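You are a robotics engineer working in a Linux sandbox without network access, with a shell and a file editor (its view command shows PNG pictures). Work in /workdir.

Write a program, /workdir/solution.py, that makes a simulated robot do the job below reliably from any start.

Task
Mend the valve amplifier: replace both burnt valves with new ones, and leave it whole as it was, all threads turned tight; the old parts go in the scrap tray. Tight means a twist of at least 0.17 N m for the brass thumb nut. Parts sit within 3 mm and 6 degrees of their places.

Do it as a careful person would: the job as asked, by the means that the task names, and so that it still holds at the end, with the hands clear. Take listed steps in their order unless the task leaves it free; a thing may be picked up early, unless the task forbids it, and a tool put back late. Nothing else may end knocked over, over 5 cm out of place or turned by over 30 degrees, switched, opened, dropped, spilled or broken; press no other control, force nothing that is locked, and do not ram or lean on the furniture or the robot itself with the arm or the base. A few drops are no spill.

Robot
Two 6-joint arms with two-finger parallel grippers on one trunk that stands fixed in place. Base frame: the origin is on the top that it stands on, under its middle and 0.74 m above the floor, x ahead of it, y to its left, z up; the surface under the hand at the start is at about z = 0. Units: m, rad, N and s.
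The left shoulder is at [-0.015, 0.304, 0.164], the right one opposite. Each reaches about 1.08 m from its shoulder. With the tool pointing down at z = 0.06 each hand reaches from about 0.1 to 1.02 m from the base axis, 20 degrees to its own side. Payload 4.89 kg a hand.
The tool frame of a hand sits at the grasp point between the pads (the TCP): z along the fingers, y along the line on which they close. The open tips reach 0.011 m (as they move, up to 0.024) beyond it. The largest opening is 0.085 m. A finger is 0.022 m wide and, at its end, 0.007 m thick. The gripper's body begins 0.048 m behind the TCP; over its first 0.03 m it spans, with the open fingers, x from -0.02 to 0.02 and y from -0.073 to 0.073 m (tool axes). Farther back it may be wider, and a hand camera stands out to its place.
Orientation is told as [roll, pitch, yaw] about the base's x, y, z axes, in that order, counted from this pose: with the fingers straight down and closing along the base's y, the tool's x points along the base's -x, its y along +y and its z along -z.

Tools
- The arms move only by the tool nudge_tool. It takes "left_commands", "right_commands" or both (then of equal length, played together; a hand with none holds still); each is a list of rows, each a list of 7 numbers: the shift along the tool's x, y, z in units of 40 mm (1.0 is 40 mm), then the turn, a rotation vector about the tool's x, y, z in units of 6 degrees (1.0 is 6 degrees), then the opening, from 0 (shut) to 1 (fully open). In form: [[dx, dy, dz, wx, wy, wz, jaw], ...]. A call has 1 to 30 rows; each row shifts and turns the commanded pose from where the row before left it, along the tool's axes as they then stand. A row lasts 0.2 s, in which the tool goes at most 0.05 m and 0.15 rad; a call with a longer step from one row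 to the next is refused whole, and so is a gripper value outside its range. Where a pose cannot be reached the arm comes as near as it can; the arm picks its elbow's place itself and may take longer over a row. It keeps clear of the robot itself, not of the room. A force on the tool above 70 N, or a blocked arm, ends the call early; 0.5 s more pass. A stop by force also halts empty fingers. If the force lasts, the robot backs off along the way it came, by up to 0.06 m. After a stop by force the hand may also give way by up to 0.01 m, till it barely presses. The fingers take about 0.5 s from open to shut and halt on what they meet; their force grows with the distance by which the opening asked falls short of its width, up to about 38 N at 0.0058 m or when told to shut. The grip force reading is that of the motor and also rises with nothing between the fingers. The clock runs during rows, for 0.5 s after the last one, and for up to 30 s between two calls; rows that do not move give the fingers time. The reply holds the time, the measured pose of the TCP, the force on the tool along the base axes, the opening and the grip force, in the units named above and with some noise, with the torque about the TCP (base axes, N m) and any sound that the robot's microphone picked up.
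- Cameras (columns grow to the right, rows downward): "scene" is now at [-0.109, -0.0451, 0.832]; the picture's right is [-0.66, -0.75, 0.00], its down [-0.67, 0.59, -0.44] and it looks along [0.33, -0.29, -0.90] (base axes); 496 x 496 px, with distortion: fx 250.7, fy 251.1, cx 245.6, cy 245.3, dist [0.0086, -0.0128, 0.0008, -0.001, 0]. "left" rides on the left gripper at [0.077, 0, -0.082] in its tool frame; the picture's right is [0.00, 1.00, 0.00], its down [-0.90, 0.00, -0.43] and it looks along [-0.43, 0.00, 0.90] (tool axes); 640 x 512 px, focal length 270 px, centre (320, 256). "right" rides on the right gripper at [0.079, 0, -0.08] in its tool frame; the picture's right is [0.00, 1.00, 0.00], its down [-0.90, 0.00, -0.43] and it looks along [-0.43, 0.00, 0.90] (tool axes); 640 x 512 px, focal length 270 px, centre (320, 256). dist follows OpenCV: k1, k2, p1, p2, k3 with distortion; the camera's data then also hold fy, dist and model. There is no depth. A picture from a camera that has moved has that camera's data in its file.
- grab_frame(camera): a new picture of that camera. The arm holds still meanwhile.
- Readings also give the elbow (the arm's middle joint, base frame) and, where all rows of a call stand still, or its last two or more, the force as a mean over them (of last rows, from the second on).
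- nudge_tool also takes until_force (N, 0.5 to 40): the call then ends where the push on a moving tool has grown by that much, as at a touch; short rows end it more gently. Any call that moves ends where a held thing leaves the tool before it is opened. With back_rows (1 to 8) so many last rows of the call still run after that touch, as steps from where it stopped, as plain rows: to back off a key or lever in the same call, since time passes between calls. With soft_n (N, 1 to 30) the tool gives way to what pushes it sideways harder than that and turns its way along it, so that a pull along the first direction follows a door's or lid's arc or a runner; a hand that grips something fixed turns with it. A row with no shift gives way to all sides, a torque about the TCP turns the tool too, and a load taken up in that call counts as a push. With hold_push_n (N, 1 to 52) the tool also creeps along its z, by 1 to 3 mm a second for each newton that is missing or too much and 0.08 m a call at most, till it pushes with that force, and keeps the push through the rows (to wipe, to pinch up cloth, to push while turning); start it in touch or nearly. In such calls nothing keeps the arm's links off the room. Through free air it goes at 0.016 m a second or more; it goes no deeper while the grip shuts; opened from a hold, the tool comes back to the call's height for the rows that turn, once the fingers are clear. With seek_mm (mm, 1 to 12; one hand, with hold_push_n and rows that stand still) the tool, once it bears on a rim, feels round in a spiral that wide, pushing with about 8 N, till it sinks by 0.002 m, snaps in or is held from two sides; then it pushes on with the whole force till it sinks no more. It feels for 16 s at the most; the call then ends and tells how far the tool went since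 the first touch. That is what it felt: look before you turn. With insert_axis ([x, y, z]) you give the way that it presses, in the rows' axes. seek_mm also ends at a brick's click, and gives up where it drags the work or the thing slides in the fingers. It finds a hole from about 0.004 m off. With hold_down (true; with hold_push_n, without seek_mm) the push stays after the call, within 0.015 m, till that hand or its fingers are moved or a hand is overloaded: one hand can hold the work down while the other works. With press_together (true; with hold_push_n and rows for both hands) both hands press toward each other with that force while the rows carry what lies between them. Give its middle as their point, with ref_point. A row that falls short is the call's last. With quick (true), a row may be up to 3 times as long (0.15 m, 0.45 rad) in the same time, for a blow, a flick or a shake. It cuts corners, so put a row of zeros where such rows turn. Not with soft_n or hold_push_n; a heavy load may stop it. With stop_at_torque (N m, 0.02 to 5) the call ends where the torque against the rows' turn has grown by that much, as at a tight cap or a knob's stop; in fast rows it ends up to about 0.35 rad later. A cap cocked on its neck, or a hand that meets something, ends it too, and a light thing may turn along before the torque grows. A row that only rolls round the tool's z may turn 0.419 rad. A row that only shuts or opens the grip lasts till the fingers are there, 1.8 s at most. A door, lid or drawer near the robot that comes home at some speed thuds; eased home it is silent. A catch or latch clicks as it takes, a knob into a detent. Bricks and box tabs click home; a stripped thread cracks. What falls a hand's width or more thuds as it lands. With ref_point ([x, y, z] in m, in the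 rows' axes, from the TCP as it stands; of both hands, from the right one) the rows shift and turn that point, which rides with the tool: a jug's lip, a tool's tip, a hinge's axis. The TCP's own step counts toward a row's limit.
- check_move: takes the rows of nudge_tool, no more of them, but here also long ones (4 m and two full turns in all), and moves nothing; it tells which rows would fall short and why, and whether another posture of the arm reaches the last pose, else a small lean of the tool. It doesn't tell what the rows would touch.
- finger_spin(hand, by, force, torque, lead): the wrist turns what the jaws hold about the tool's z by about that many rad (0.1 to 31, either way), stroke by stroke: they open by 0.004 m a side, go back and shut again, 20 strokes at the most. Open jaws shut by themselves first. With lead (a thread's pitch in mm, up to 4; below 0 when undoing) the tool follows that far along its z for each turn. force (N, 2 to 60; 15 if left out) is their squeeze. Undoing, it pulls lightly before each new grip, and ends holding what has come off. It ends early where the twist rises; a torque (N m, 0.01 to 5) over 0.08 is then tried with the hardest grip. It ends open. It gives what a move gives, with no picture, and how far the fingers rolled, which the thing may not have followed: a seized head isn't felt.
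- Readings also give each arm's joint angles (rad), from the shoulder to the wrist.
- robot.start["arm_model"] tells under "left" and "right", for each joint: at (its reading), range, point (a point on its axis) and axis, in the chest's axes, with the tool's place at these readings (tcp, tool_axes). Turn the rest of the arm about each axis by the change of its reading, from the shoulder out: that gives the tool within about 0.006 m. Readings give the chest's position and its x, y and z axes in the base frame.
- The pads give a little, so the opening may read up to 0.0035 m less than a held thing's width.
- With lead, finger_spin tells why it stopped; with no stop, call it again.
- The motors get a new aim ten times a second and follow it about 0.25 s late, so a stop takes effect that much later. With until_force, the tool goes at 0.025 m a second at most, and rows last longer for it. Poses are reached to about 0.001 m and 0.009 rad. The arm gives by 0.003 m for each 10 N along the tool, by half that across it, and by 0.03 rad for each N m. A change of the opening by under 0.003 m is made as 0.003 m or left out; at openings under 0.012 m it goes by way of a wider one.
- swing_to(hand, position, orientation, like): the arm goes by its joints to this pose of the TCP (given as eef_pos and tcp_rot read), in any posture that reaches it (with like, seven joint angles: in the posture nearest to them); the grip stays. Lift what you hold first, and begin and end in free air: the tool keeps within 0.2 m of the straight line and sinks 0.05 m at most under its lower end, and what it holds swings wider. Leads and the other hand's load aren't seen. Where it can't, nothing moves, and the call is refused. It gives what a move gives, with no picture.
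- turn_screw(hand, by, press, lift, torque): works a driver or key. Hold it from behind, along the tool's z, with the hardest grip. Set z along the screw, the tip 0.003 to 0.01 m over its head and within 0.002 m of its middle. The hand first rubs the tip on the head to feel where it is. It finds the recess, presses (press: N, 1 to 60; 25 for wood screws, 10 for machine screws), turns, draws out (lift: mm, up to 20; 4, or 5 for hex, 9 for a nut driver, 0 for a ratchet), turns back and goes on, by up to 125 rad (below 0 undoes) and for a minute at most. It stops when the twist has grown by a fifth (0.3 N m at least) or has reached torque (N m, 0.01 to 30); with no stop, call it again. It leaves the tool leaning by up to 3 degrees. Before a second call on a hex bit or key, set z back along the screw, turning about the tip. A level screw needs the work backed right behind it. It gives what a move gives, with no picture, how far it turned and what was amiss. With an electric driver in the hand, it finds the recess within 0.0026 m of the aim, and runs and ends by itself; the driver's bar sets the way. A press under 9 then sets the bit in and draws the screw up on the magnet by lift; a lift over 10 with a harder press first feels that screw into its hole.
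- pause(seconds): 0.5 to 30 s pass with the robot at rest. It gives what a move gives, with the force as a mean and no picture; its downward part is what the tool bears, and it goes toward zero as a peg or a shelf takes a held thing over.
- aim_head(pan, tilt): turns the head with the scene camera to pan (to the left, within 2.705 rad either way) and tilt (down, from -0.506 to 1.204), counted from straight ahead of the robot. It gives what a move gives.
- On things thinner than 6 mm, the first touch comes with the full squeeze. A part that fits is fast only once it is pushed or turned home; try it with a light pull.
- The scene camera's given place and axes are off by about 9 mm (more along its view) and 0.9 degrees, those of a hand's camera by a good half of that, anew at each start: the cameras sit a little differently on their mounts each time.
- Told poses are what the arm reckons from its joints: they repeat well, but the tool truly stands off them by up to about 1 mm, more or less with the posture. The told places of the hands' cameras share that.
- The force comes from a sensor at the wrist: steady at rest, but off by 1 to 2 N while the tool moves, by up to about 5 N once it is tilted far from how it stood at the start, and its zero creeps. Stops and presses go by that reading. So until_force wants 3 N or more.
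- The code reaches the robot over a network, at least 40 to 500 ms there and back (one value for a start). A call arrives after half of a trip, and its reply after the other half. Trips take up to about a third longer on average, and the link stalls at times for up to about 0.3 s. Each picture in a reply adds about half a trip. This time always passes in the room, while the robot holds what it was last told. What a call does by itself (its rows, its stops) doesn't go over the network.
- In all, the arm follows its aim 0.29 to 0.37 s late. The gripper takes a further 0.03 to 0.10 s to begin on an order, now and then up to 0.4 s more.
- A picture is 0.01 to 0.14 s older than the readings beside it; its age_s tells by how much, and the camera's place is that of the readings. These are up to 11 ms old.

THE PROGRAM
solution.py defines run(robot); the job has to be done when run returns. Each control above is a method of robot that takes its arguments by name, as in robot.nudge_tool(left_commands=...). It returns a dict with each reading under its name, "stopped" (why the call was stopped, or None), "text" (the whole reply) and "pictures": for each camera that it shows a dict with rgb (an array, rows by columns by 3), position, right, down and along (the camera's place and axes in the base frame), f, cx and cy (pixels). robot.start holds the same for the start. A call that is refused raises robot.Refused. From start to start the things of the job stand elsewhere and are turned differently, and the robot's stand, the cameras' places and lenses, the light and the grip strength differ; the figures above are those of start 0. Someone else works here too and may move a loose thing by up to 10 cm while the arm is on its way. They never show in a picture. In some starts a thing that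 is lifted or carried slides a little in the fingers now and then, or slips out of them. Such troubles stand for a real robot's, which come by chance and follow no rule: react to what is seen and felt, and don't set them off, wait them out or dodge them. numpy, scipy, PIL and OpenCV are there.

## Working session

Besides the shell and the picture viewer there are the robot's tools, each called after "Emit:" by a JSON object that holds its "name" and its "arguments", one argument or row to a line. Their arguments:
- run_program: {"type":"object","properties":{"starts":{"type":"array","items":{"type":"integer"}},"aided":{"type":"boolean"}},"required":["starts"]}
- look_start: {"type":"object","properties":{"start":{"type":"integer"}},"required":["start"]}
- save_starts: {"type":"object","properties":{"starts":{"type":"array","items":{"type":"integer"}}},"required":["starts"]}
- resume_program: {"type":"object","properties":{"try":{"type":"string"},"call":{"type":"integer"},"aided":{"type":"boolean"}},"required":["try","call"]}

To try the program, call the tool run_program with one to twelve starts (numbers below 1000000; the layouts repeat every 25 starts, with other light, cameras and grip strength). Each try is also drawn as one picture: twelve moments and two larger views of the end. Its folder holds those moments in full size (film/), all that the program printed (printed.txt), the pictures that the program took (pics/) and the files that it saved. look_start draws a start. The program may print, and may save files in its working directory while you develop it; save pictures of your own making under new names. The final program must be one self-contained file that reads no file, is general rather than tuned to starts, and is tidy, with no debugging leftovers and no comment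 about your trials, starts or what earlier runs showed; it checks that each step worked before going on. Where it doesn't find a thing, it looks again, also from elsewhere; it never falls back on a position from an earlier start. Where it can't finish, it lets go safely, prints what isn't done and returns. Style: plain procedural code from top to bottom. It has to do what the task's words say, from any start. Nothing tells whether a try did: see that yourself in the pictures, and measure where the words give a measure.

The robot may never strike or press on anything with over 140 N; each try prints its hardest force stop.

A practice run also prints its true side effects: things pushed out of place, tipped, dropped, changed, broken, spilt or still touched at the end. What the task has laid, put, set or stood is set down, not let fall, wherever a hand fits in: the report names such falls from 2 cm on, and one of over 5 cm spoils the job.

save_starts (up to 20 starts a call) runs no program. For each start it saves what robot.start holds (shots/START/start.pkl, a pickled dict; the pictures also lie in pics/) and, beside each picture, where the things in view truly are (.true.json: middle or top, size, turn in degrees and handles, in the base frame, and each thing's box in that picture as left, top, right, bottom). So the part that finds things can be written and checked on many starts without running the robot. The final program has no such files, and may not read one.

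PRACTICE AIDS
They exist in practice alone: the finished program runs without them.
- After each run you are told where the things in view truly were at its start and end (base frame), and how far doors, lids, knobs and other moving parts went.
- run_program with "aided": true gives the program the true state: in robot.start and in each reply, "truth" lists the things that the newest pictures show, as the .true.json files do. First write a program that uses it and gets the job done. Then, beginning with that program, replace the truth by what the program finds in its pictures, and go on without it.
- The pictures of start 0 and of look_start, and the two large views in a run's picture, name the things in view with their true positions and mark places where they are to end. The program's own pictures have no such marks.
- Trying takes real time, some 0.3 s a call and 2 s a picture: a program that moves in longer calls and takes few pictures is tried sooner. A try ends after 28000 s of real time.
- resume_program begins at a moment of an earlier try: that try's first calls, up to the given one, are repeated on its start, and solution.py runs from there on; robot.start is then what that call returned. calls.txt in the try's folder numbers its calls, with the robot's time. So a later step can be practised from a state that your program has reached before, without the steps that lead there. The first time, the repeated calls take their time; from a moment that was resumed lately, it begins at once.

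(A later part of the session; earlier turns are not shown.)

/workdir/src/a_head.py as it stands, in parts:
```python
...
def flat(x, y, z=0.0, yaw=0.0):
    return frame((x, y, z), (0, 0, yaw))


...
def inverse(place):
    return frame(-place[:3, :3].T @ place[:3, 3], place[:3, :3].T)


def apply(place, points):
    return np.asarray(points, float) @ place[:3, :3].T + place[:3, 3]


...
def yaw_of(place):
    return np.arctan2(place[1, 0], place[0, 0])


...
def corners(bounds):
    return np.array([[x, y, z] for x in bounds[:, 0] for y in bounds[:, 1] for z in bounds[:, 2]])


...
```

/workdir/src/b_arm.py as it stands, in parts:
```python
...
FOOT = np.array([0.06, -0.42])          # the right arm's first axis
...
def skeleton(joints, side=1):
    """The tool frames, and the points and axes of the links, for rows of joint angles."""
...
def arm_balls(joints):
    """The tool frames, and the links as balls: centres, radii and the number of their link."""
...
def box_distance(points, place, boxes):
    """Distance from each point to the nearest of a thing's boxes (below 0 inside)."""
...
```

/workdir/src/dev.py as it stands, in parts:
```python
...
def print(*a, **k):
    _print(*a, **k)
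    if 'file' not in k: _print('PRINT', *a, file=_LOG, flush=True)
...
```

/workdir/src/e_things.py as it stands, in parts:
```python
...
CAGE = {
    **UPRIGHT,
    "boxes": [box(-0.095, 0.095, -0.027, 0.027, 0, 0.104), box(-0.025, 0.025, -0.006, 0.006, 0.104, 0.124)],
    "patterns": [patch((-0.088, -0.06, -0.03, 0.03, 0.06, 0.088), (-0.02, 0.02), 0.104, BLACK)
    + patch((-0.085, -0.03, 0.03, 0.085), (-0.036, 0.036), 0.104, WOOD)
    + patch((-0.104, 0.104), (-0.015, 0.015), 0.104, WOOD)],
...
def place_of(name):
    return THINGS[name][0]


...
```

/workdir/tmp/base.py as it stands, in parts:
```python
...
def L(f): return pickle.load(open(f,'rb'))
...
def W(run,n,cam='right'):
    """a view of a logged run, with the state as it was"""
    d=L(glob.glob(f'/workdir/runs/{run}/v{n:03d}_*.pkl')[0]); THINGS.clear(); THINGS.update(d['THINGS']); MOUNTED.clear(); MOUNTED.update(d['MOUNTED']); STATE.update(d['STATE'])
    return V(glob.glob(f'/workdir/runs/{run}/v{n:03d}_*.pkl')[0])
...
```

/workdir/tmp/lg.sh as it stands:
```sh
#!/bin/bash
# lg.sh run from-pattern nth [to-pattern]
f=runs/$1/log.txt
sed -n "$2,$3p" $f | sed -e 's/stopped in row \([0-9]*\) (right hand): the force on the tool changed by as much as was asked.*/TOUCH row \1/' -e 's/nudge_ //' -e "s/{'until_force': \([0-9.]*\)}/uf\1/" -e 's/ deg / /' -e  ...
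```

Emit:
{"name": "run_program", "arguments": {
  "starts": [25,32,36,38,42,45,34,26],
  "aided": true
}}

```text
start 25: the program ran to its end; ended at 1040 s after 358 calls; force stops 0; side effects: none; picture: runs/027_start25/film.png
truly, at the start (base frame, m): valve amplifier middle [0.262, -0.31, 0.086], turned -73.0 degrees; valve cage middle [0.235, -0.319, 0.117], turned -73.0 degrees; valve middle [0.228, -0.527, 0.015], turned -108.0 degrees; valve middle [0.287, -0.648, 0.015], turned 41.0 degrees; brass thumb nut middle [0.212, -0.244, 0.165], turned -73.0 degrees; brass thumb nut middle [0.258, -0.393, 0.165], turned -73.0 degrees; burnt valve middle [0.248, -0.361, 0.099], turned -73.0 degrees; scrap tray top [0.182, -0.069, 0.004], turned -84.0 degrees; amplifier leaflet middle [0.535, -0.325, 0.233], turned -90.0 degrees
truly, at the end (base frame, m): valve amplifier middle [0.301, -0.236, 0.086], turned -73.0 degrees; valve retainer bar middle [0.078, 0.079, 0.006], turned 121.0 degrees; valve cage middle [0.382, -0.474, 0.062], turned 90.0 degrees; valve middle [0.262, -0.202, 0.099], turned 107.0 degrees; valve middle [0.274, -0.244, 0.099], turned -73.0 degrees; valve middle [0.287, -0.286, 0.099], turned 107.0 degrees; brass thumb nut middle [0.1, -0.174, 0.007], turned 168.0 degrees; brass thumb nut middle [0.329, -0.053, 0.007], turned -142.0 degrees; burnt valve middle [0.223, -0.068, 0.019], turned -3.0 degrees; burnt valve middle [0.152, -0.076, 0.019], turned -48.0 degrees; scrap tray top [0.182, -0.07, 0.004], turned -84.0 degrees; roller cap middle [0.196, 0.14, 0.006], turned -90.0 degrees; roller cap middle [0.196, 0.08, 0.006], turned -90.0 degrees; roller cap middle [0.196, 0.2, 0.006], turned -90.0 degrees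; pinch roller middle [0.251, 0.135, 0.009], turned -90.0 degrees; tape machine knob middle [0.251, 0.065, 0.009], turned -90.0 degrees
refit: the jaws did not close on the bar
refit: the hand cannot get at the bar
refit: the hand cannot get at the bar
refit: the hand cannot get at the bar
Stopped: refit failed again and again. Not done: close amplifier, slide amplifier back

start 32: the program ran to its end; ended at 721 s after 187 calls; force stops 0; side effects: none; picture: runs/027_start32/film.png
truly, at the start (base frame, m): valve amplifier middle [0.232, -0.177, 0.086], turned -78.0 degrees; valve cage middle [0.205, -0.183, 0.117], turned -78.0 degrees; valve middle [0.362, -0.352, 0.015], turned 81.0 degrees; valve middle [0.205, -0.183, 0.099], turned -78.0 degrees; valve middle [0.188, -0.408, 0.015], turned 1.0 degrees; brass thumb nut middle [0.189, -0.107, 0.165], turned -78.0 degrees; brass thumb nut middle [0.221, -0.259, 0.165], turned -78.0 degrees; burnt valve middle [0.196, -0.14, 0.099], turned -78.0 degrees; burnt valve middle [0.214, -0.226, 0.099], turned -78.0 degrees; scrap tray top [0.238, 0.095, 0.004], turned -85.0 degrees; amplifier leaflet middle [0.585, -0.175, 0.233], turned -90.0 degrees; scrap tray middle [0.238, 0.095, 0.016], turned -85.0 degrees; valve holder middle [0.276, -0.446, 0.011], turned -85.0 degrees
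truly, at the end (base frame, m): valve amplifier middle [0.232, -0.177, 0.086], turned -78.0 degrees; valve retainer bar middle [0.08, -0.162, 0.006], turned 105.0 degrees; valve cage middle [0.41, -0.133, 0.062], turned 90.0 degrees; valve middle [0.362, -0.352, 0.015], turned 81.0 degrees; valve middle [0.205, -0.183, 0.099], turned -78.0 degrees; valve middle [0.188, -0.408, 0.015], turned 1.0 degrees; brass thumb nut middle [0.139, -0.023, 0.007], turned -176.0 degrees; brass thumb nut middle [0.34, -0.023, 0.007], turned -103.0 degrees; burnt valve middle [0.286, 0.106, 0.019], turned -8.0 degrees; burnt valve middle [0.215, 0.077, 0.019], turned -42.0 degrees; scrap tray top [0.238, 0.095, 0.004], turned -85.0 degrees; valve holder middle [0.276, -0.446, 0.011], turned -85.0 degrees; white mini plug middle [0.321, -0.545, 0.006], turned 90.0 degrees; white mini plug middle [0.321, -0.585, 0.006], turned 90.0 degrees; scrap tray middle [0.238, 0.095, 0.016], turned -85.0 degrees; blue mini plug middle [0.321, -0.625, 0.006], turned 90.0 degrees
plug_in: the hand cannot get at the spare 0
plug_in: the hand cannot get at the spare 0
plug_in: the hand cannot get at the spare 0
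plug_in: the hand cannot get at the spare 0
Stopped: plug_in failed again and again. Not done: swap valves, close amplifier, slide amplifier back

start 36: the program ran to its end; ended at 985 s after 277 calls; force stops 0; side effects: none; picture: runs/027_start36/film.png
truly, at the start (base frame, m): valve amplifier middle [0.305, -0.354, 0.086], turned -42.0 degrees; valve cage middle [0.286, -0.375, 0.117], turned -42.0 degrees; valve middle [0.27, -0.536, 0.015], turned 92.0 degrees; valve middle [0.178, -0.678, 0.015], turned 155.0 degrees; brass thumb nut middle [0.228, -0.323, 0.165], turned -42.0 degrees; brass thumb nut middle [0.344, -0.427, 0.165], turned -42.0 degrees; scrap tray top [0.28, -0.117, 0.004], turned -103.0 degrees; amplifier leaflet middle [0.585, -0.375, 0.233], turned -90.0 degrees; tape machine knob middle [0.421, -0.015, 0.009], turned -90.0 degrees; empty gold reel middle [0.468, 0.098, 0.013], turned -90.0 degrees; reel platter middle [0.361, 0.015, 0.006], turned -90.0 degrees; reel nut middle [0.361, 0.085, 0.007], turned -90.0 degrees; tape machine leaflet middle [0.648, 0.36, 0.218], turned -90.0 degrees; guide roller middle [0.361, 0.15, 0.009], turned -90.0 degrees; tape machine knob middle [0.301, 0.015, 0.009], turned -90.0 degrees
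truly, at the end (base frame, m): valve amplifier middle [0.333, -0.332, 0.086], turned -41.0 degrees; valve retainer bar middle [0.14, -0.182, 0.006], turned 165.0 degrees; valve cage middle [0.139, 0.096, 0.062], turned 75.0 degrees; valve middle [0.281, -0.324, 0.099], turned 139.0 degrees; valve middle [0.315, -0.353, 0.099], turned -41.0 degrees; valve middle [0.178, -0.678, 0.015], turned 155.0 degrees; brass thumb nut middle [0.43, -0.491, 0.007], turned -17.0 degrees; brass thumb nut middle [0.399, -0.192, 0.007], turned -103.0 degrees; burnt valve middle [0.238, -0.118, 0.019], turned 2.0 degrees; burnt valve middle [0.305, -0.13, 0.019], turned -24.0 degrees; scrap tray top [0.28, -0.117, 0.004], turned -103.0 degrees; amplifier leaflet middle [0.585, -0.375, 0.233], turned -90.0 degrees; tape machine knob middle [0.301, 0.015, 0.009], turned -90.0 degrees; scrap tray middle [0.28, -0.117, 0.016], turned -103.0 degrees; pinch roller middle [0.301, 0.085, 0.009], turned -90.0 degrees; roller cap middle [0.246, 0.09, 0.006], turned -90.0 degrees
plug_in: the hand cannot get at the spare 1
plug_in: the hand cannot get at the spare 1
plug_in: the hand cannot get at the spare 1
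plug_in: the hand cannot get at the spare 1
Stopped: plug_in failed again and again. Not done: swap valves, close amplifier, slide amplifier back

start 38: the program ran to its end; ended at 1515 s after 460 calls; force stops 0; side effects: none; picture: runs/027_start38/film.png
truly, at the start (base frame, m): valve amplifier middle [0.274, -0.357, 0.086], turned -68.0 degrees; valve cage middle [0.248, -0.368, 0.117], turned -68.0 degrees; valve middle [0.369, -0.622, 0.015], turned 113.0 degrees; valve middle [0.116, -0.606, 0.015], turned -147.0 degrees; brass thumb nut middle [0.218, -0.296, 0.165], turned -68.0 degrees; brass thumb nut middle [0.277, -0.44, 0.165], turned -68.0 degrees; scrap tray top [0.159, -0.083, 0.004], turned -82.0 degrees; amplifier leaflet middle [0.535, -0.325, 0.233], turned -90.0 degrees; tape machine knob middle [0.371, 0.035, 0.009], turned -90.0 degrees; empty gold reel middle [0.418, 0.148, 0.013], turned -90.0 degrees
truly, at the end (base frame, m): valve amplifier middle [0.285, -0.341, 0.086], turned -80.0 degrees; valve cage middle [0.257, -0.345, 0.117], turned -80.0 degrees; valve middle [0.25, -0.302, 0.099], turned 100.0 degrees; valve middle [0.258, -0.346, 0.099], turned -80.0 degrees; valve middle [0.265, -0.389, 0.099], turned 100.0 degrees; brass thumb nut middle [0.244, -0.269, 0.165], turned -104.0 degrees; brass thumb nut middle [0.271, -0.422, 0.165], turned 137.0 degrees; burnt valve middle [0.202, -0.083, 0.019], turned -23.0 degrees; burnt valve middle [0.129, -0.092, 0.019], turned -48.0 degrees; scrap tray top [0.159, -0.084, 0.004], turned -82.0 degrees; amplifier leaflet middle [0.535, -0.325, 0.233], turned -90.0 degrees; valve holder middle [0.309, -0.566, 0.011], turned -95.0 degrees; white mini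 plug middle [0.271, -0.695, 0.006], turned 90.0 degrees; white synth lead middle [0.389, -0.715, 0.002]; white mini plug middle [0.271, -0.735, 0.006], turned 90.0 degrees; scrap tray middle [0.159, -0.084, 0.016], turned -82.0 degrees
31 clear_way_to_spares/survey/views_of/travel ['the right upper arm leant on something, up to 25 N']
32 clear_way_to_spares/survey/views_of/look ['the right upper arm leant on something, up to 11 N']
35 clear_way_to_spares/survey/views_of/travel ['the right upper arm leant on something, up to 9 N']
The amplifier is mended.

start 42: the program ran to its end; ended at 1012 s after 325 calls; force stops 0; side effects: none; picture: runs/027_start42/film.png
truly, at the start (base frame, m): valve amplifier middle [0.301, -0.172, 0.086], turned -105.0 degrees; valve cage middle [0.274, -0.165, 0.117], turned -105.0 degrees; valve middle [0.438, -0.38, 0.015], turned 165.0 degrees; valve middle [0.274, -0.165, 0.099], turned -105.0 degrees; brass thumb nut middle [0.294, -0.09, 0.165], turned -105.0 degrees; brass thumb nut middle [0.254, -0.24, 0.165], turned -105.0 degrees; burnt valve middle [0.286, -0.122, 0.099], turned -105.0 degrees; burnt valve middle [0.263, -0.207, 0.099], turned -105.0 degrees; scrap tray top [0.309, 0.068, 0.004], turned -103.0 degrees; amplifier leaflet middle [0.585, -0.175, 0.233], turned -90.0 degrees; white synth lead middle [0.439, -0.565, 0.002]; blue synth lead middle [0.439, -0.645, 0.002]; green synth lead middle [0.439, -0.725, 0.002]
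truly, at the end (base frame, m): valve amplifier middle [0.301, -0.172, 0.086], turned -105.0 degrees; valve retainer bar middle [0.18, 0.095, 0.006], turned 75.0 degrees; valve cage middle [0.099, -0.125, 0.062], turned 15.0 degrees; valve middle [0.438, -0.38, 0.015], turned 165.0 degrees; valve middle [0.274, -0.165, 0.099], turned -105.0 degrees; valve middle [0.28, -0.545, 0.015], turned 127.0 degrees; brass thumb nut middle [0.2, -0.024, 0.007], turned -166.0 degrees; brass thumb nut middle [0.13, -0.034, 0.007], turned -43.0 degrees; burnt valve middle [0.275, 0.088, 0.019], turned 10.0 degrees; burnt valve middle [0.337, 0.053, 0.019], turned -10.0 degrees; scrap tray top [0.309, 0.069, 0.004], turned -103.0 degrees; white mini plug middle [0.319, -0.546, 0.006], turned 93.0 degrees; white mini plug middle [0.321, -0.585, 0.006], turned 90.0 degrees; blue mini plug middle [0.321, -0.625, 0.006], turned 90.0 degrees; valve holder middle [0.35, -0.431, 0.011], turned -90.0 degrees; blue mini plug middle [0.321, -0.665, 0.006], turned 90.0 degrees
plug_in: the fingers did not get round the spare 0
plug_in: the fingers did not get round the spare 0
plug_in: the fingers did not get round the spare 0
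plug_in: the fingers did not get round the spare 0
Stopped: plug_in failed again and again. Not done: swap valves, close amplifier, slide amplifier back

start 45: the program ran to its end; ended at 1711 s after 494 calls; force stops 0; side effects: none; picture: runs/027_start45/film.png
truly, at the start (base frame, m): valve amplifier middle [0.285, -0.292, 0.086], turned -69.0 degrees; valve cage middle [0.258, -0.301, 0.117], turned -69.0 degrees; valve middle [0.309, -0.598, 0.015], turned -113.0 degrees; valve middle [0.258, -0.301, 0.099], turned -69.0 degrees; valve middle [0.17, -0.484, 0.015], turned -109.0 degrees; brass thumb nut middle [0.231, -0.228, 0.165], turned -69.0 degrees; brass thumb nut middle [0.286, -0.374, 0.165], turned -69.0 degrees; burnt valve middle [0.243, -0.26, 0.099], turned -69.0 degrees; burnt valve middle [0.274, -0.343, 0.099], turned -69.0 degrees; scrap tray top [0.328, -0.023, 0.004], turned -100.0 degrees; amplifier leaflet middle [0.585, -0.275, 0.233], turned -90.0 degrees; scrap tray middle [0.328, -0.023, 0.016], turned -100.0 degrees; tape machine knob middle [0.421, 0.085, 0.009], turned -90.0 degrees
truly, at the end (base frame, m): valve amplifier middle [0.291, -0.286, 0.086], turned -77.0 degrees; valve cage middle [0.263, -0.292, 0.117], turned -77.0 degrees; valve middle [0.273, -0.335, 0.099], turned 103.0 degrees; valve middle [0.263, -0.292, 0.099], turned -77.0 degrees; valve middle [0.253, -0.249, 0.099], turned 103.0 degrees; brass thumb nut middle [0.246, -0.216, 0.165], turned -158.0 degrees; brass thumb nut middle [0.281, -0.368, 0.165], turned -97.0 degrees; burnt valve middle [0.286, -0.016, 0.019], turned 3.0 degrees; burnt valve middle [0.354, -0.038, 0.019], turned -22.0 degrees; scrap tray top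 [0.327, -0.023, 0.004], turned -100.0 degrees; amplifier leaflet middle [0.585, -0.275, 0.233], turned -90.0 degrees; valve holder middle [0.366, -0.511, 0.011], turned -70.0 degrees; white mini plug middle [0.321, -0.645, 0.006], turned 90.0 degrees; scrap tray middle [0.327, -0.023, 0.016], turned -100.0 degrees; white synth lead middle [0.439, -0.665, 0.002]; white mini plug middle [0.321, -0.685, 0.006], turned 90.0 degrees
clear_way_to_spares: the hand cannot get at the amplifier to move it
plug_in: something lies where the spare 0 was to go
The amplifier is mended.

start 34: the program ran to its end; ended at 1436 s after 427 calls; force stops 0; side effects: amp cage is still touched; picture: runs/027_start34/film.png
truly, at the start (base frame, m): valve amplifier middle [0.222, -0.21, 0.086], turned -105.0 degrees; valve cage middle [0.195, -0.203, 0.117], turned -105.0 degrees; valve middle [0.42, -0.343, 0.015], turned 77.0 degrees; valve middle [0.423, -0.285, 0.015], turned 58.0 degrees; brass thumb nut middle [0.216, -0.127, 0.165], turned -105.0 degrees; brass thumb nut middle [0.174, -0.278, 0.165], turned -105.0 degrees; burnt valve middle [0.207, -0.16, 0.099], turned -105.0 degrees; scrap tray top [0.393, 0.058, 0.004], turned -115.0 degrees; amplifier leaflet middle [0.585, -0.175, 0.233], turned -90.0 degrees; valve holder middle [0.296, -0.43, 0.011], turned -90.0 degrees; scrap tray middle [0.393, 0.058, 0.016], turned -115.0 degrees; white mini plug middle [0.321, -0.545, 0.006], turned 90.0 degrees
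truly, at the end (base frame, m): valve amplifier middle [0.231, -0.211, 0.086], turned -107.0 degrees; valve cage middle [0.203, -0.203, 0.117], turned -108.0 degrees; valve middle [0.191, -0.245, 0.099], turned -107.0 degrees; valve middle [0.204, -0.203, 0.099], turned -107.0 degrees; valve middle [0.217, -0.161, 0.099], turned -107.0 degrees; brass thumb nut middle [0.227, -0.128, 0.165], turned -125.0 degrees; brass thumb nut middle [0.181, -0.277, 0.165], turned -155.0 degrees; burnt valve middle [0.362, 0.064, 0.019], turned -3.0 degrees; burnt valve middle [0.423, 0.039, 0.019], turned 8.0 degrees; scrap tray top [0.393, 0.058, 0.004], turned -114.0 degrees; valve holder middle [0.296, -0.43, 0.011], turned -90.0 degrees; white mini plug middle [0.321, -0.545, 0.006], turned 90.0 degrees; amplifier leaflet middle [0.585, -0.175, 0.233], turned -90.0 degrees; white mini plug middle [0.321, -0.585, 0.006], turned 90.0 degrees; white synth lead middle [0.439, -0.565, 0.002]; scrap tray middle [0.393, 0.058, 0.016], turned -114.0 degrees
422 slide_amplifier_back/drag_amplifier/slide ['the right upper arm leant on something, up to 22 N']
423 slide_amplifier_back/drag_amplifier/set_jaws ['the right upper arm leant on something, up to 28 N']
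424 slide_amplifier_back/drag_amplifier/slide ['the right upper arm leant on something, up to 15 N']
425 slide_amplifier_back/drag_amplifier/look ['the right upper arm leant on something, up to 5 N']
427 slide_amplifier_back/rise/slide ['the right upper arm leant on something, up to 13 N']
The amplifier is mended.

start 26: the program ran to its end; ended at 1383 s after 402 calls; force stops 0; side effects: none; picture: runs/027_start26/film.png
truly, at the start (base frame, m): valve amplifier middle [0.223, -0.65, 0.086], turned -85.0 degrees; valve cage middle [0.195, -0.652, 0.117], turned -85.0 degrees; valve middle [0.303, -0.885, 0.015], turned 90.0 degrees; valve middle [0.406, -0.836, 0.015], turned -50.0 degrees; brass thumb nut middle [0.189, -0.574, 0.165], turned -85.0 degrees; brass thumb nut middle [0.201, -0.73, 0.165], turned -85.0 degrees; scrap tray top [0.225, -0.337, 0.004], turned -58.0 degrees; tape machine leaflet middle [0.648, 0.16, 0.218], turned -90.0 degrees; empty gold reel middle [0.468, -0.102, 0.013], turned -90.0 degrees; guide roller middle [0.361, -0.05, 0.009], turned -90.0 degrees; tape machine middle [0.381, 0.16, 0.063], turned -90.0 degrees; reel nut middle [0.361, -0.115, 0.007], turned -90.0 degrees; capstan sleeve middle [0.301, -0.05, 0.009], turned -90.0 degrees; pinch roller middle [0.301, -0.115, 0.009], turned -90.0 degrees; valve holder middle [0.296, -0.83, 0.011], turned -90.0 degrees; tape machine knob middle [0.421, -0.215, 0.009], turned -90.0 degrees
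truly, at the end (base frame, m): valve amplifier middle [0.223, -0.649, 0.086], turned -85.0 degrees; valve cage middle [0.195, -0.652, 0.117], turned -85.0 degrees; brass thumb nut middle [0.188, -0.574, 0.165], turned -144.0 degrees; brass thumb nut middle [0.201, -0.729, 0.165], turned -54.0 degrees; burnt valve middle [0.251, -0.316, 0.019], turned 50.0 degrees; burnt valve middle [0.195, -0.346, 0.019], turned 70.0 degrees; scrap tray top [0.224, -0.336, 0.004], turned -58.0 degrees; valve holder middle [0.295, -0.828, 0.011], turned -84.0 degrees; white mini plug middle [0.321, -0.945, 0.006], turned 90.0 degrees; white mini plug middle [0.321, -0.985, 0.006], turned 90.0 degrees; amplifier leaflet middle [0.585, -0.575, 0.233], turned -90.0 degrees; blue mini plug middle [0.321, -1.025, 0.006], turned 90.0 degrees; white synth lead middle [0.439, -0.965, 0.002]
The amplifier is mended.
```

```bash
cd /workdir; grep -n -E 'PRINT|^==|CHECK|ODD' runs/027_start25/log.txt | tail -22 | cut -c1-200; n=$(grep -n "== refit" runs/027_start25/log.txt | head -1 | cut -d: -f1); tmp/lg.sh 027_start25 $n $((n+45)) 230
```

```text
145:== undo_nut ('nut 1',) cpu 41
167:== set_aside ('cage', 0.13) cpu 42
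187:== set_aside ('bar', 0.05) cpu 43
208:== find_missing_spares () cpu 45
209:== burnt_valves () cpu 45
216:== scrap ('valve 0',) cpu 45
244:== scrap ('valve 2',) cpu 47
272:== stand_back () cpu 48
274:== bring_left_arm () cpu 48
276:== plug_in ('spare 0', 'valve 0') cpu 48
361:== plug_in ('spare 1', 'valve 2') cpu 55
446:== stand_back () cpu 60
448:== fold_left_arm () cpu 60
450:== refit ('bar', 0.06, 0.029) cpu 60
462:PRINT refit: the jaws did not close on the bar
463:== RECOVER
478:PRINT refit: the hand cannot get at the bar
479:== RECOVER
481:PRINT refit: the hand cannot get at the bar
482:== RECOVER
483:PRINT refit: the hand cannot get at the bar
484:PRINT Stopped: refit failed again and again. Not done: close amplifier, slide amplifier back
== refit ('bar', 0.06, 0.029) cpu 60
341 refit/take/close_in/approach/hover_at/travel 21 t=1020.3 r p=[0.1285, 0.1051, 0.0908] rpy=[0.004, -0.002, 2.098] F=[0.3, -0.3, -0.5] gap=0.0358 
343 refit/take/close_in/approach/look PICTURE v048
 matches bar [(0.84, [0.13, 0.107])]
 fit refit/take/close_in/approach/locate/measure share 0.92 n 130 [-0.8 -0.2 0. ] [0. 0. 1.4] at [0.1303 0.1068 0. ] 120.0
 fit refit/take/close_in/approach/locate/measure share 0.92 n 130 [ 0.2 -0.5 0. ] [ 0. 0. -0.] at [0.1303 0.1068 0. ] 120.0
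344 refit/take/close_in/reach_in/slide 1 t=1022.8 r p=[0.1299, 0.1074, 0.0864] rpy=[0.0, 0.005, 2.096] F=[0.0, -0.5, -0.6] gap=0.0358 
345 refit/take/close_in/reach_in/slide 13 uf6 t=1026.1 r p=[0.13, 0.1071, 0.0263] rpy=[0.0, 0.005, 2.096] F=[0.3, -1.2, 0.0] gap=0.0358 
346 refit/take/set_jaws 1 t=1027.2 r p=[0.1301, 0.1071, 0.0263] rpy=[0.003, -0.004, 2.087] F=[0.4, -1.2, 0.2] gap=0.0 
347 refit/take/set_jaws 1 t=1028.4 r p=[0.1301, 0.1071, 0.0263] rpy=[0.003, -0.004, 2.087] F=[0.6, -1.2, -0.1] gap=0.0358 
348 refit/take/slide 3 t=1029.8 r p=[0.13, 0.1071, 0.0911] rpy=[0.003, -0.004, 2.087] F=[0.2, -0.5, -0.4] gap=0.0358 
PRINT refit: the jaws did not close on the bar
== RECOVER
349 recover/recover/rise/slide 5 t=1031.5 r p=[0.1297, 0.1067, 0.1415] rpy=[0.003, -0.004, 2.087] F=[0.4, -0.7, -0.2] gap=0.0358 
351 refit/take/close_in/approach/hover_at/travel 2 t=1032.7 r p=[0.1308, 0.1062, 0.0908] rpy=[-0.001, 0.005, 2.096] F=[0.5, -1.0, 0.0] gap=0.0358 
353 refit/take/close_in/approach/look PICTURE v049
 matches bar [(0.48, [0.14, 0.101])]
 fit refit/take/close_in/approach/locate/measure share 0.36 n 130 [-2.8 1.4 0. ] [ 0. 0. -4.9] at [0.1305 0.1036 0. ] 115.0
 fit refit/take/close_in/approach/locate/measure share 0.16 n 130 [-0.7 -3.2 0. ] [0. 0. 1.4] at [0.1415 0.0975 0. ] 34.7
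355 refit/take/close_in/approach/find/views_around_thing/views_of/travel 6 t=1036.4 r p=[0.1323, 0.1266, 0.2098] rpy=[-0.004, 0.004, 1.438] F=[0.5, -0.9, -1.3] gap=0.0358 
357 refit/take/close_in/approach/find/views_around_thing/views_of/look PICTURE v050
 matches bar [(0.95, [0.078, 0.079]), (0.72, [0.102, 0.038]), (0.61, [0.114, 0.015])]
 fit refit/take/close_in/approach/find/locate/measure share 1.00 n 130 [0.5 0.5 0. ] [ 0. 0. -2.] at [0.0771 0.079 0. ] 121.2
 fit refit/take/close_in/approach/find/locate/measure share 0.56 n 123 [ 0.9 -0.3 0. ] [0. 0. 0.8] at [0.1015 0.0389 0. ] 121.2
 fit refit/take/close_in/approach/find/locate/measure share 0.53 n 101 [-0.2 -0.8 0. ] [0. 0. 1.8] at [0.1152 0.0148 0. ] 120.3
PRINT refit: the hand cannot get at the bar
== RECOVER
358 recover/recover/rise/slide 5 t=1040.2 r p=[0.1326, 0.1269, 0.2606] rpy=[-0.004, 0.004, 1.44] F=[0.1, -0.4, -0.2] gap=0.0358 
PRINT refit: the hand cannot get at the bar
== RECOVER
PRINT refit: the hand cannot get at the bar
PRINT Stopped: refit failed again and again. Not done: close amplifier, slide amplifier back
END cpu 62
```

```bash
cd /workdir && for r in 32 36 42; do echo "#### $r"; grep -n -E 'PRINT|CHECK|ODD|== plug|== clear|drag_amplifier/slide' runs/027_start$r/log.txt | cut -c1-210 | head -24; done
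```

```text
#### 32
55:== clear_way_to_spares () cpu 7
240:== plug_in ('spare 0', 'valve 0') cpu 28
248:PRINT plug_in: the hand cannot get at the spare 0
251:PRINT plug_in: the hand cannot get at the spare 0
254:PRINT plug_in: the hand cannot get at the spare 0
257:PRINT plug_in: the hand cannot get at the spare 0
258:PRINT Stopped: plug_in failed again and again. Not done: swap valves, close amplifier, slide amplifier back
#### 36
53:== clear_way_to_spares () cpu 6
80:57 clear_way_to_spares/make_room/drag_amplifier/slide nudge_ 13  t=134.6 r p=[0.4299, -0.3246, 0.0934] rpy=[-0.01, -0.019, -2.265] F=[-18.4, -10.3, -4.2] gap=0.074  
82:59 clear_way_to_spares/make_room/drag_amplifier/slide nudge_ 6  t=139.2 r p=[0.437, -0.323, 0.1635] rpy=[0.0, 0.002, -2.295] F=[0.4, -0.3, -0.4] gap=0.0852  
132:93 clear_way_to_spares/make_room/drag_amplifier/slide nudge_ 6  t=214.5 r p=[0.3277, -0.2386, 0.097] rpy=[0.009, -0.018, -2.278] F=[-3.8, -28.1, 1.1] gap=0.074  
134:95 clear_way_to_spares/make_room/drag_amplifier/slide nudge_ 6  t=219.1 r p=[0.3288, -0.2314, 0.1633] rpy=[0.002, 0.004, -2.262] F=[-0.2, -0.4, -0.2] gap=0.0852  
305:== plug_in ('spare 0', 'valve 0') cpu 59
367:== plug_in ('spare 1', 'valve 2') cpu 69
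368:PRINT plug_in: the hand cannot get at the spare 1
371:PRINT plug_in: the hand cannot get at the spare 1
374:PRINT plug_in: the hand cannot get at the spare 1
376:PRINT plug_in: the hand cannot get at the spare 1
377:PRINT Stopped: plug_in failed again and again. Not done: swap valves, close amplifier, slide amplifier back
#### 42
65:== clear_way_to_spares () cpu 9
248:== plug_in ('spare 0', 'valve 0') cpu 29
327:PRINT plug_in: the fingers did not get round the spare 0
386:PRINT plug_in: the fingers did not get round the spare 0
445:PRINT plug_in: the fingers did not get round the spare 0
504:PRINT plug_in: the fingers did not get round the spare 0
505:PRINT Stopped: plug_in failed again and again. Not done: swap valves, close amplifier, slide amplifier back
```

```bash
cd /workdir && tmp/lg.sh 027_start32 55 85 200; tmp/lg.sh 027_start32 240 248 200; echo; tmp/lg.sh 027_start42 248 285 200
```

```text
== clear_way_to_spares () cpu 7
46 clear_way_to_spares/survey/views_of/travel 18 t=80.4 r p=[0.4621, -0.4259, 0.3789] rpy=[0.0, 0.398, -0.019] F=[1.3, 0.9, 0.0] gap=0.0853 
48 clear_way_to_spares/survey/views_of/look PICTURE v011
50 clear_way_to_spares/survey/views_of/travel 15 t=85.4 r p=[0.257, -0.2805, 0.3953] rpy=[0.003, -0.396, -1.41] F=[0.6, 0.2, -0.7] gap=0.0853 
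52 clear_way_to_spares/survey/views_of/look PICTURE v012
 matches holder [(0.97, [0.275, -0.448])]
 matches holder [(0.78, [0.15, -0.382])]
 matches holder [(0.98, [0.274, -0.448])]
 matches holder [(0.98, [0.272, -0.447])]
 matches holder [(0.99, [0.275, -0.448])]
 fit clear_way_to_spares/survey/measure share 0.98 n 88 [-1.3 0.3 0. ] [0. 0. 0.5] at [ 0.2756 -0.447 0. ] -85.9
 matches spare [(0.97, [0.184, -0.37]), (0.94, [0.321, -0.351]), (0.7, [0.091, -0.336]), (0.63, [0.178, -0.414])]
 matches spare [(0.93, [0.32, -0.35]), (0.67, [0.185, -0.414]), (0.67, [0.171, -0.365]), (0.62, [0.37, -0.363])]
 matches spare [(0.92, [0.18, -0.372]), (0.91, [0.322, -0.352]), (0.81, [0.185, -0.414]), (0.66, [0.083, -0.338])]
 matches spare [(0.87, [0.32, -0.353]), (0.78, [0.187, -0.366]), (0.6, [0.117, -0.487]), (0.59, [0.122, -0.458])]
 matches spare [(0.94, [0.323, -0.349]), (0.93, [0.182, -0.369]), (0.64, [0.138, -0.437]), (0.63, [0.077, -0.347])]
54 clear_way_to_spares/find_spares/views_of/travel 11 t=95.9 r p=[0.2128, -0.3973, 0.1432] rpy=[0.0, -0.405, -2.56] F=[1.5, 0.5, -0.1] gap=0.0853 
56 clear_way_to_spares/find_spares/views_of/look PICTURE v013
 matches spare 0 [(0.76, [0.193, -0.364]), (0.53, [0.123, -0.409])]
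 fit clear_way_to_spares/find_spares/locate/measure share 0.78 n 69 [-0. 8.4 1.2] [6. 0. 0.] at [ 0.1958 -0.4547 0.0173] -83.2
 fit clear_way_to_spares/find_spares/locate/measure share 0.69 n 78 [ 0. 8.4 -0. ] [ 7. -0. -0.] at [ 0.1921 -0.369 0.0174] 94.6
 fit clear_way_to_spares/find_spares/locate/measure share 0.71 n 78 [ 0. -2. 5.4] [ 9.3 -0. 0. ] at [ 0.1921 -0.3691 0.0172] 96.8
58 clear_way_to_spares/find_spares/views_of/travel 24 t=103.5 r p=[0.3852, -0.3505, 0.1455] rpy=[0.003, 0.002, 0.209] F=[0.4, 0.1, -0.4] gap=0.0853 
60 clear_way_to_spares/find_spares/views_of/look PICTURE v014
 matches spare 1 [(0.97, [0.323, -0.351]), (0.6, [0.367, -0.364]), (0.53, [0.342, -0.327])]
 fit clear_way_to_spares/find_spares/locate/measure share 0.67 n 86 [0. 1.4 0.7] [-0.6 0. -0. ] at [ 0.3219 -0.3492 0.0174] 175.3
 fit clear_way_to_spares/find_spares/locate/measure share 0.69 n 86 [ 0. 1.9 -1.5] [0.4 0. 0. ] at [ 0.3219 -0.3493 0.0175] 176.3
== plug_in ('spare 0', 'valve 0') cpu 28
182 plug_in/take/close_in/approach/hover_at/travel 12 t=688.6 r p=[0.2269, -0.3609, 0.0882] rpy=[0.253, 0.538, 1.316] F=[3.3, 0.3, 0.9] gap=0.0512 
184 plug_in/take/close_in/approach/look PICTURE v030
 matches spare 0 [(0.92, [0.181, -0.367])]
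 fit plug_in/take/close_in/approach/locate/measure share 0.71 n 75 [ 0. 2.2 -0.8] [-0.3 -0. 0. ] at [ 0.1832 -0.3661 0.0174] 98.6
 fit plug_in/take/close_in/approach/locate/measure share 0.55 n 71 [ 0. -4.1 -2.9] [-10.3 0. -0. ] at [ 0.2 -0.4575 0.0175] -83.2
 fit plug_in/take/close_in/approach/locate/measure share 0.54 n 71 [ 0. -5.2 -0.1] [-2.7 -0. 0. ] at [ 0.2001 -0.4575 0.0174] -81.4
PRINT plug_in: the hand cannot get at the spare 0

== plug_in ('spare 0', 'valve 0') cpu 29
194 plug_in/take/close_in/approach/hover_at/travel 25 t=725.1 r p=[0.2369, -0.3814, 0.0838] rpy=[-0.005, -0.55, -3.086] F=[0.4, 0.5, -0.8] gap=0.042 
196 plug_in/take/close_in/approach/look PICTURE v034
 matches spare 0 [(0.87, [0.238, -0.383])]
 fit plug_in/take/close_in/approach/locate/measure share 0.58 n 86 [ 0. -0.8 0.7] [-2. -0. -0.] at [ 0.2361 -0.3805 0.0175] 4.7
 fit plug_in/take/close_in/approach/locate/measure share 0.59 n 86 [-0. -2.9 1.8] [-4.5 0. -0. ] at [ 0.2361 -0.3805 0.0174] 0.5
 fit plug_in/take/close_in/approach/locate/measure share 0.41 n 90 [0. 1.1 2.9] [-1.8 0. -0. ] at [ 0.1489 -0.3831 0.0174] -179.5
 matches holder []
 fit plug_in/take/close_in/locate/measure share 0.63 n 27 [-0.3 -0.7 0. ] [ 0. 0. -0.1] at [ 0.3494 -0.4308 0. ] -89.6
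197 plug_in/take/close_in/reach_in/slide 1 t=728.8 r p=[0.2343, -0.3808, 0.0801] rpy=[0.009, -0.548, -3.058] F=[-0.2, 0.9, -0.8] gap=0.042 
198 plug_in/take/close_in/reach_in/slide 13 uf6 t=732.3 r p=[0.2027, -0.3839, 0.0279] rpy=[0.007, -0.548, -3.057] F=[0.1, 0.8, -1.0] gap=0.042 
199 plug_in/take/set_jaws 1 t=733.6 r p=[0.2026, -0.3838, 0.028] rpy=[0.007, -0.55, -3.056] F=[-0.1, 0.6, -0.7] gap=0.0308 
200 plug_in/take/rise/slide 7 t=735.9 r p=[0.2023, -0.3834, 0.0476] rpy=[0.007, -0.548, -3.056] F=[0.0, 0.5, -2.0] gap=0.0308 
201 plug_in/take/rise/slide 4 t=737.6 r p=[0.2022, -0.3835, 0.0871] rpy=[0.007, -0.55, -3.056] F=[-0.1, 0.7, -2.0] gap=0.0308 
203 plug_in/set_aside/carry/travel 30 t=746.4 r p=[0.2658, -0.4617, 0.3117] rpy=[0.408, 0.258, -0.496] F=[0.2, 1.5, -2.4] gap=0.0308 
204 plug_in/set_aside/carry/travel 21 t=751.5 r p=[0.2746, -0.5497, 0.0681] rpy=[0.002, -0.546, 0.782] F=[0.5, 0.2, -0.5] gap=0.0308 
206 plug_in/set_aside/look PICTURE v035
 fit plug_in/set_aside/measure_held share 0.82 n 39 [ 0.8 2. -0.1] [ 2.4 -1.3 0.1] at [ 0.249 -0.5723 0.0569] -144.6
207 plug_in/set_aside/lower/rise/slide 7 uf6 t=755.9 r p=[0.2749, -0.5497, 0.0339] rpy=[0.004, -0.546, 0.781] F=[0.2, 0.3, -0.6] gap=0.0308 
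208 plug_in/set_aside/lower/rise/slide 11 uf4 t=758.6 r p=[0.2748, -0.55, 0.0282] rpy=[0.002, -0.548, 0.781] F=[0.3, 0.0, 0.3] gap=0.0308 TOUCH row 9
209 plug_in/set_aside/release/set_jaws 1 t=759.9 r p=[0.2748, -0.55, 0.0282] rpy=[0.004, -0.548, 0.781] F=[0.4, 0.3, -0.5] gap=0.0444 
210 plug_in/set_aside/release/slide 6 t=762.0 r p=[0.2514, -0.5732, 0.0831] rpy=[0.002, -0.548, 0.781] F=[0.5, 0.9, -1.1] gap=0.0444 
212 plug_in/take/close_in/approach/hover_at/travel 8 t=765.0 r p=[0.2998, -0.5243, 0.0918] rpy=[-0.002, 0.148, 0.787] F=[-0.2, 0.0, 0.0] gap=0.0396 
214 plug_in/take/close_in/approach/look PICTURE v036
 matches spare 0 [(0.98, [0.25, -0.57]), (0.62, [0.281, -0.531])]
 fit plug_in/take/close_in/approach/locate/measure share 0.76 n 86 [ 0. -1.3 -1.3] [-1.4 0. -0. ] at [ 0.2499 -0.5722 0.0175] -137.8
 fit plug_in/take/close_in/approach/locate/measure share 0.76 n 86 [-0. 1.8 0.1] [ 1.4 0. -0. ] at [ 0.2499 -0.5722 0.0174] -135.0
 fit plug_in/take/close_in/approach/locate/measure share 0.54 n 84 [-0. 6.6 5.5] [ 8.2 0. -0. ] at [ 0.3184 -0.5172 0.0171] 42.2
 matches holder [(0.94, [0.355, -0.449]), (0.7, [0.348, -0.417])]
 fit plug_in/take/close_in/locate/measure share 0.98 n 51 [-0.6 -1.4 0. ] [0. 0. 0.1] at [ 0.3487 -0.4305 0. ] -89.4
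 fit plug_in/take/close_in/locate/measure share 0.65 n 46 [0.5 3.4 0. ] [0. 0. 1.3] at [ 0.3505 -0.4191 0. ] -108.1
 fit plug_in/take/close_in/locate/measure share 0.54 n 80 [ 1.3 -0.4 0. ] [ 0. 0. -3.2] at [ 0.3553 -0.4506 0. ] -54.2
215 plug_in/take/close_in/reach_in/slide 1 t=769.3 r p=[0.3, -0.5243, 0.0863] rpy=[0.0, 0.147, 0.76] F=[0.1, 0.1, 0.3] gap=0.0396 
216 plug_in/take/close_in/reach_in/slide 12 uf6 t=772.7 r p=[0.2941, -0.5301, 0.0351] rpy=[-0.004, 0.154, 0.761] F=[-0.9, 0.9, 2.1] gap=0.0396 TOUCH row 12
217 plug_in/take/close_in/slide 2 t=774.0 r p=[0.3001, -0.5242, 0.0915] rpy=[0.007, 0.148, 0.765] F=[-0.3, 0.5, -0.4] gap=0.0396 
```

```bash
cd /workdir && n=$(grep -n "== clear_way" runs/027_start38/log.txt | head -1 | cut -d: -f1); tmp/lg.sh 027_start38 $((n-3)) $((n+14)) 200 | grep -v matches; echo; n=$(grep -n "== drag_amp" runs/027_start34/log.txt | head -1 | cut -d: -f1); tmp/lg.sh 027_start34 $((n-1)) $((n+30)) 200; head -c 600 runs/027_start34/calls.txt; ls runs/027_start34 | grep -v pkl
```

```text
 fit find_tray/survey/measure share 0.64 n 88 [ 3. -1.3 0. ] [ 0. 0. -1.] at [0.2549 0.0782 0. ] -3.3
 fit find_tray/survey/measure share 0.57 n 88 [0.8 0.7 0. ] [ 0. 0. -1.3] at [0.2516 0.0869 0. ] -0.9
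 fit find_tray/survey/measure share 0.33 n 73 [-0.1 -1.6 0. ] [0. 0. 1.1] at [0.3981 0.0208 0. ] 74.3
== clear_way_to_spares () cpu 6
 ODD ['the right upper arm leant on something, up to 25 N']
31 clear_way_to_spares/survey/views_of/travel 15 t=46.8 r p=[0.3536, -0.4834, 0.3949] rpy=[-0.002, -0.399, -2.11] F=[0.0, 0.8, 0.6] gap=0.0852 
 ODD ['the right upper arm leant on something, up to 11 N']
33 clear_way_to_spares/survey/views_of/look PICTURE v008
 ODD ['the right upper arm leant on something, up to 9 N']
35 clear_way_to_spares/survey/views_of/travel 26 t=54.6 r p=[0.42, -0.4912, 0.3793] rpy=[0.004, 0.4, 0.696] F=[0.1, 0.6, 1.0] gap=0.0852 
37 clear_way_to_spares/survey/views_of/look PICTURE v009

414 tighten_nut/rise/slide 6 t=1411.7 r p=[0.199, -0.2626, 0.2506] rpy=[-0.002, -0.005, -0.278] F=[-1.2, -0.7, -0.1] gap=0.0411 
== drag_amplifier (array([-0.0253, -0.0158, -0. ]),) cpu 50
416 slide_amplifier_back/drag_amplifier/approach/hover_at_transformer/travel 30 t=1419.0 r p=[0.2893, -0.2715, 0.1631] rpy=[0.002, -0.004, 2.89] F=[-1.4, -0.3, 0.8] gap=0.0802 
418 slide_amplifier_back/drag_amplifier/approach/look PICTURE v056
 matches amplifier [(0.61, [0.222, -0.191])]
 fit slide_amplifier_back/drag_amplifier/approach/locate/measure share 0.93 n 121 [-3.5 -3.4 0. ] [ 0. 0. -4.2] at [ 0.2192 -0.187 0. ] -104.5
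 fit slide_amplifier_back/drag_amplifier/approach/locate/measure share 0.93 n 121 [0.3 0.2 0. ] [ 0. 0. -0.1] at [ 0.2192 -0.187 0. ] -104.5
419 slide_amplifier_back/drag_amplifier/reach_in/slide 1 t=1421.9 r p=[0.2887, -0.2723, 0.1576] rpy=[0.002, -0.004, 2.889] F=[-1.2, -1.1, 0.7] gap=0.0799 
420 slide_amplifier_back/drag_amplifier/reach_in/slide 12 uf6 t=1425.1 r p=[0.289, -0.2724, 0.0977] rpy=[-0.005, 0.005, 2.888] F=[-1.0, -0.9, 0.5] gap=0.0799 
421 slide_amplifier_back/drag_amplifier/set_jaws 1 t=1427.0 r p=[0.289, -0.2724, 0.0975] rpy=[0.004, 0.007, 2.887] F=[-0.9, -1.9, 0.8] gap=0.0741 
 ODD ['the right upper arm leant on something, up to 22 N']
422 slide_amplifier_back/drag_amplifier/slide 10 t=1429.8 r p=[0.264, -0.2889, 0.0979] rpy=[-0.007, 0.021, 2.836] F=[30.2, 15.5, -1.7] gap=0.0745 
 ODD ['the right upper arm leant on something, up to 28 N']
423 slide_amplifier_back/drag_amplifier/set_jaws 1 t=1431.0 r p=[0.2574, -0.2913, 0.0976] rpy=[0.0, 0.003, 2.885] F=[-1.1, -0.6, 0.1] gap=0.0853 
 ODD ['the right upper arm leant on something, up to 15 N']
424 slide_amplifier_back/drag_amplifier/slide 6 t=1433.0 r p=[0.2568, -0.2912, 0.1618] rpy=[-0.001, 0.003, 2.885] F=[-1.2, -0.9, -0.3] gap=0.0853 
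 ODD ['the right upper arm leant on something, up to 5 N']
426 slide_amplifier_back/drag_amplifier/look PICTURE v057
 matches amplifier [(0.62, [0.204, -0.208]), (0.38, [0.169, -0.206])]
 fit slide_amplifier_back/drag_amplifier/locate/measure share 0.97 n 120 [-3.6 9.1 0. ] [ 0. 0. -2.9] at [ 0.2038 -0.2025 0. ] -107.4
 fit slide_amplifier_back/drag_amplifier/locate/measure share 0.96 n 120 [-5.4 -1.4 0. ] [ 0. 0. -5.8] at [ 0.2038 -0.2025 0. ] -107.3
 fit slide_amplifier_back/drag_amplifier/locate/measure share 0.19 n 110 [-0.9 3.8 0. ] [0. 0. 2.5] at [ 0.1725 -0.208 0. ] -136.8
 ODD ['the right upper arm leant on something, up to 13 N']
427 slide_amplifier_back/rise/slide 2 t=1436.3 r p=[0.257, -0.2916, 0.2125] rpy=[-0.001, 0.005, 2.885] F=[-1.1, -1.2, -0.1] gap=0.0853 
PRINT The amplifier is mended.
END cpu 51
1 4.0 s nudge_tool
2 4.7 s check_move
3 6.9 s nudge_tool
4 8.1 s nudge_tool
5 8.3 s grab_frame
6 9.3 s check_move
7 10.7 s nudge_tool
8 11.9 s nudge_tool
9 12.2 s grab_frame
10 12.6 s check_move
11 16.1 s nudge_tool
12 17.3 s nudge_tool
13 17.5 s grab_frame
14 17.9 s check_move
15 23.8 s nudge_tool
16 25.0 s nudge_tool
17 25.2 s grab_frame
18 25.8 s check_move
19 28.8 s nudge_tool
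20 30.0 s nudge_tool
21 30.2 s grab_frame
22 30.5 s check_move
23 34.1 s nudge_tool
24 35.4 s nudge_tool
25 35.6 s grab_frame
26 36.0 s check_move
27 42.4 s nudge_tool
28 43.6 s nudge_tool
29 43.9 s grab_frame
30 44.calls.txt
film
film.png
log.txt
pics
printed.txt
solution.py
```

```bash
cd /workdir && cat > tmp/t41.py <<'E'
exec(open('/workdir/tmp/base.py').read())
def rel(v,cage,lab):
    q=np.delete(v['read']['right_joint angles'],2); h=q[0]; F=flat(*FOOT,0.164,h)
    c=apply(inverse(F)@cage,corners(CAGE['boxes'][0])); c=c[c[:,2]>-.05]
    tools,arm,radii,link=arm_balls(q); d=box_distance(arm[0],cage,CAGE['boxes'])-radii
    print(lab,'q',q,'cage top corners (ahead,aside,up)',c.round(3).tolist(),'model room',[(i,round(d[link==i].min(),4)) for i in (1,2)])
def cage_of(v):
    t=[t for t in v['truth'] if t['name']=='valve cage']
    return flat(*t[0]['centre'][:2],.055,np.radians(t[0]['yaw'])) if t else None
v=W('027_start34',57); rel(v,cage_of(v),'34'); print(v['read'].get('right_elbow'),skeleton(np.delete(v['read']['right_joint angles'],2))[2])
for n in (6,7,8,9):
    v=W('027_start38',n); c=cage_of(v); print(n,'model amp',place_of('amplifier')[:2,3],np.degrees(yaw_of(place_of('amplifier'))),'true',None if c is None else (c[:2,3],np.degrees(yaw_of(c))))
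    if c is not None: rel(v,c,'38 true')
    rel(v,place_of('cage'),'38 model')
print(L('shots/0/start.pkl')['arm_model']['right'])
E
python3 tmp/t41.py | sed 's/np.float64//g'
```

```text
34 q [-0.026 -0.761  2.506  1.749  1.571 -2.911] cage top corners (ahead,aside,up) [[0.138, 0.319, -0.005], [0.19, 0.304, -0.005], [0.084, 0.137, -0.005], [0.136, 0.122, -0.005]] model room [(1, (0.0099)), (2, (0.0226))]
[-0.233, -0.4051, 0.472] [[-0.233  -0.4124  0.4718]]
6 model amp [ 0.2481 -0.3676] -67.72122266449821 true (array([ 0.248, -0.368]), (-68.0))
38 true q [ 0.572 -0.286  1.625  1.34   1.573 -0.356] cage top corners (ahead,aside,up) [[0.177, 0.04, -0.005], [0.231, 0.03, -0.005], [0.142, -0.146, -0.005], [0.195, -0.156, -0.005]] model room [(1, (0.1012)), (2, (0.1406))]
38 model q [ 0.572 -0.286  1.625  1.34   1.573 -0.356] cage top corners (ahead,aside,up) [[0.177, 0.041, -0.005], [0.23, 0.031, -0.005], [0.143, -0.146, -0.005], [0.196, -0.156, -0.005]] model room [(1, (0.1011)), (2, (0.1403))]
7 model amp [ 0.2481 -0.3676] -67.72122266449821 true (array([ 0.248, -0.368]), (-68.0))
38 true q [ 0.501 -0.326  1.651  1.326  1.571  0.974] cage top corners (ahead,aside,up) [[0.174, 0.053, -0.005], [0.228, 0.047, -0.005], [0.152, -0.136, -0.005], [0.206, -0.142, -0.005]] model room [(1, (0.0977)), (2, (0.1319))]
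38 model q [ 0.501 -0.326  1.651  1.326  1.571  0.974] cage top corners (ahead,aside,up) [[0.174, 0.053, -0.005], [0.228, 0.047, -0.005], [0.153, -0.136, -0.005], [0.206, -0.142, -0.005]] model room [(1, (0.0976)), (2, (0.1316))]
8 model amp [ 0.2481 -0.3676] -67.72122266449821 true (array([ 0.249, -0.366]), (-69.0))
38 true q [-0.351 -0.41   1.796  1.306  1.963  1.775] cage top corners (ahead,aside,up) [[0.076, 0.17, -0.005], [0.117, 0.205, -0.005], [0.201, 0.026, -0.005], [0.242, 0.062, -0.005]] model room [(1, (0.0047)), (2, (0.0205))]
38 model q [-0.351 -0.41   1.796  1.306  1.963  1.775] cage top corners (ahead,aside,up) [[0.075, 0.166, -0.005], [0.114, 0.202, -0.005], [0.203, 0.026, -0.005], [0.243, 0.062, -0.005]] model room [(1, (0.0026)), (2, (0.0178))]
9 model amp [ 0.2481 -0.3676] -67.72122266449821 true (array([ 0.249, -0.366]), (-69.0))
38 true q [-0.34  -0.178  1.644  1.25   1.913 -0.997] cage top corners (ahead,aside,up) [[0.078, 0.169, -0.005], [0.119, 0.204, -0.005], [0.201, 0.024, -0.005], [0.242, 0.059, -0.005]] model room [(1, (0.0066)), (2, (0.0219))]
38 model q [-0.34  -0.178  1.644  1.25   1.913 -0.997] cage top corners (ahead,aside,up) [[0.076, 0.165, -0.005], [0.117, 0.201, -0.005], [0.203, 0.023, -0.005], [0.243, 0.059, -0.005]] model room [(1, (0.0042)), (2, (0.0192))]
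{'at': [-0.04695, -0.68696, 0.0, 1.8113, 1.13202, 1.57097, -0.04625], 'range': [[-2.96706, 2.96706], [-1.65806, 1.95477], [0.0, 0.0], [0.03491, 2.86234], [-1.15192, 4.76475], [-2.96706, 2.96706], [-3.05433, 3.05433]], 'point': [[0.06, -0.42, 0.0], [0.0665, -0.2822, 0.0], [0.0665, -0.2822, 0.0], [-0.2089, -0.4004, 0.3286], [0.1443, -0.417, 0.4979], [0.1502, -0.2901, 0.4979], [0.2509, -0.2948, 0.3987]], 'axis': [[0.0, 0.0, 1.0], [0.0469, 0.9989, 0.0], [0.0, 0.0, 0.0], [0.0469, 0.9989, 0.0], [-0.0469, -0.9989, 0.0], [-0.9989, 0.0469, -0.0077], [0.0077, -0.0005, -1.0]], 'slides': [False, False, False, False, False, False, False], 'tcp': [0.252, -0.2949, 0.2566], 'tool_axes': [[-1.0, 0.0008, -0.0077], [0.0008, 1.0, -0.0005], [0.0077, -0.0005, -1.0]]}
```

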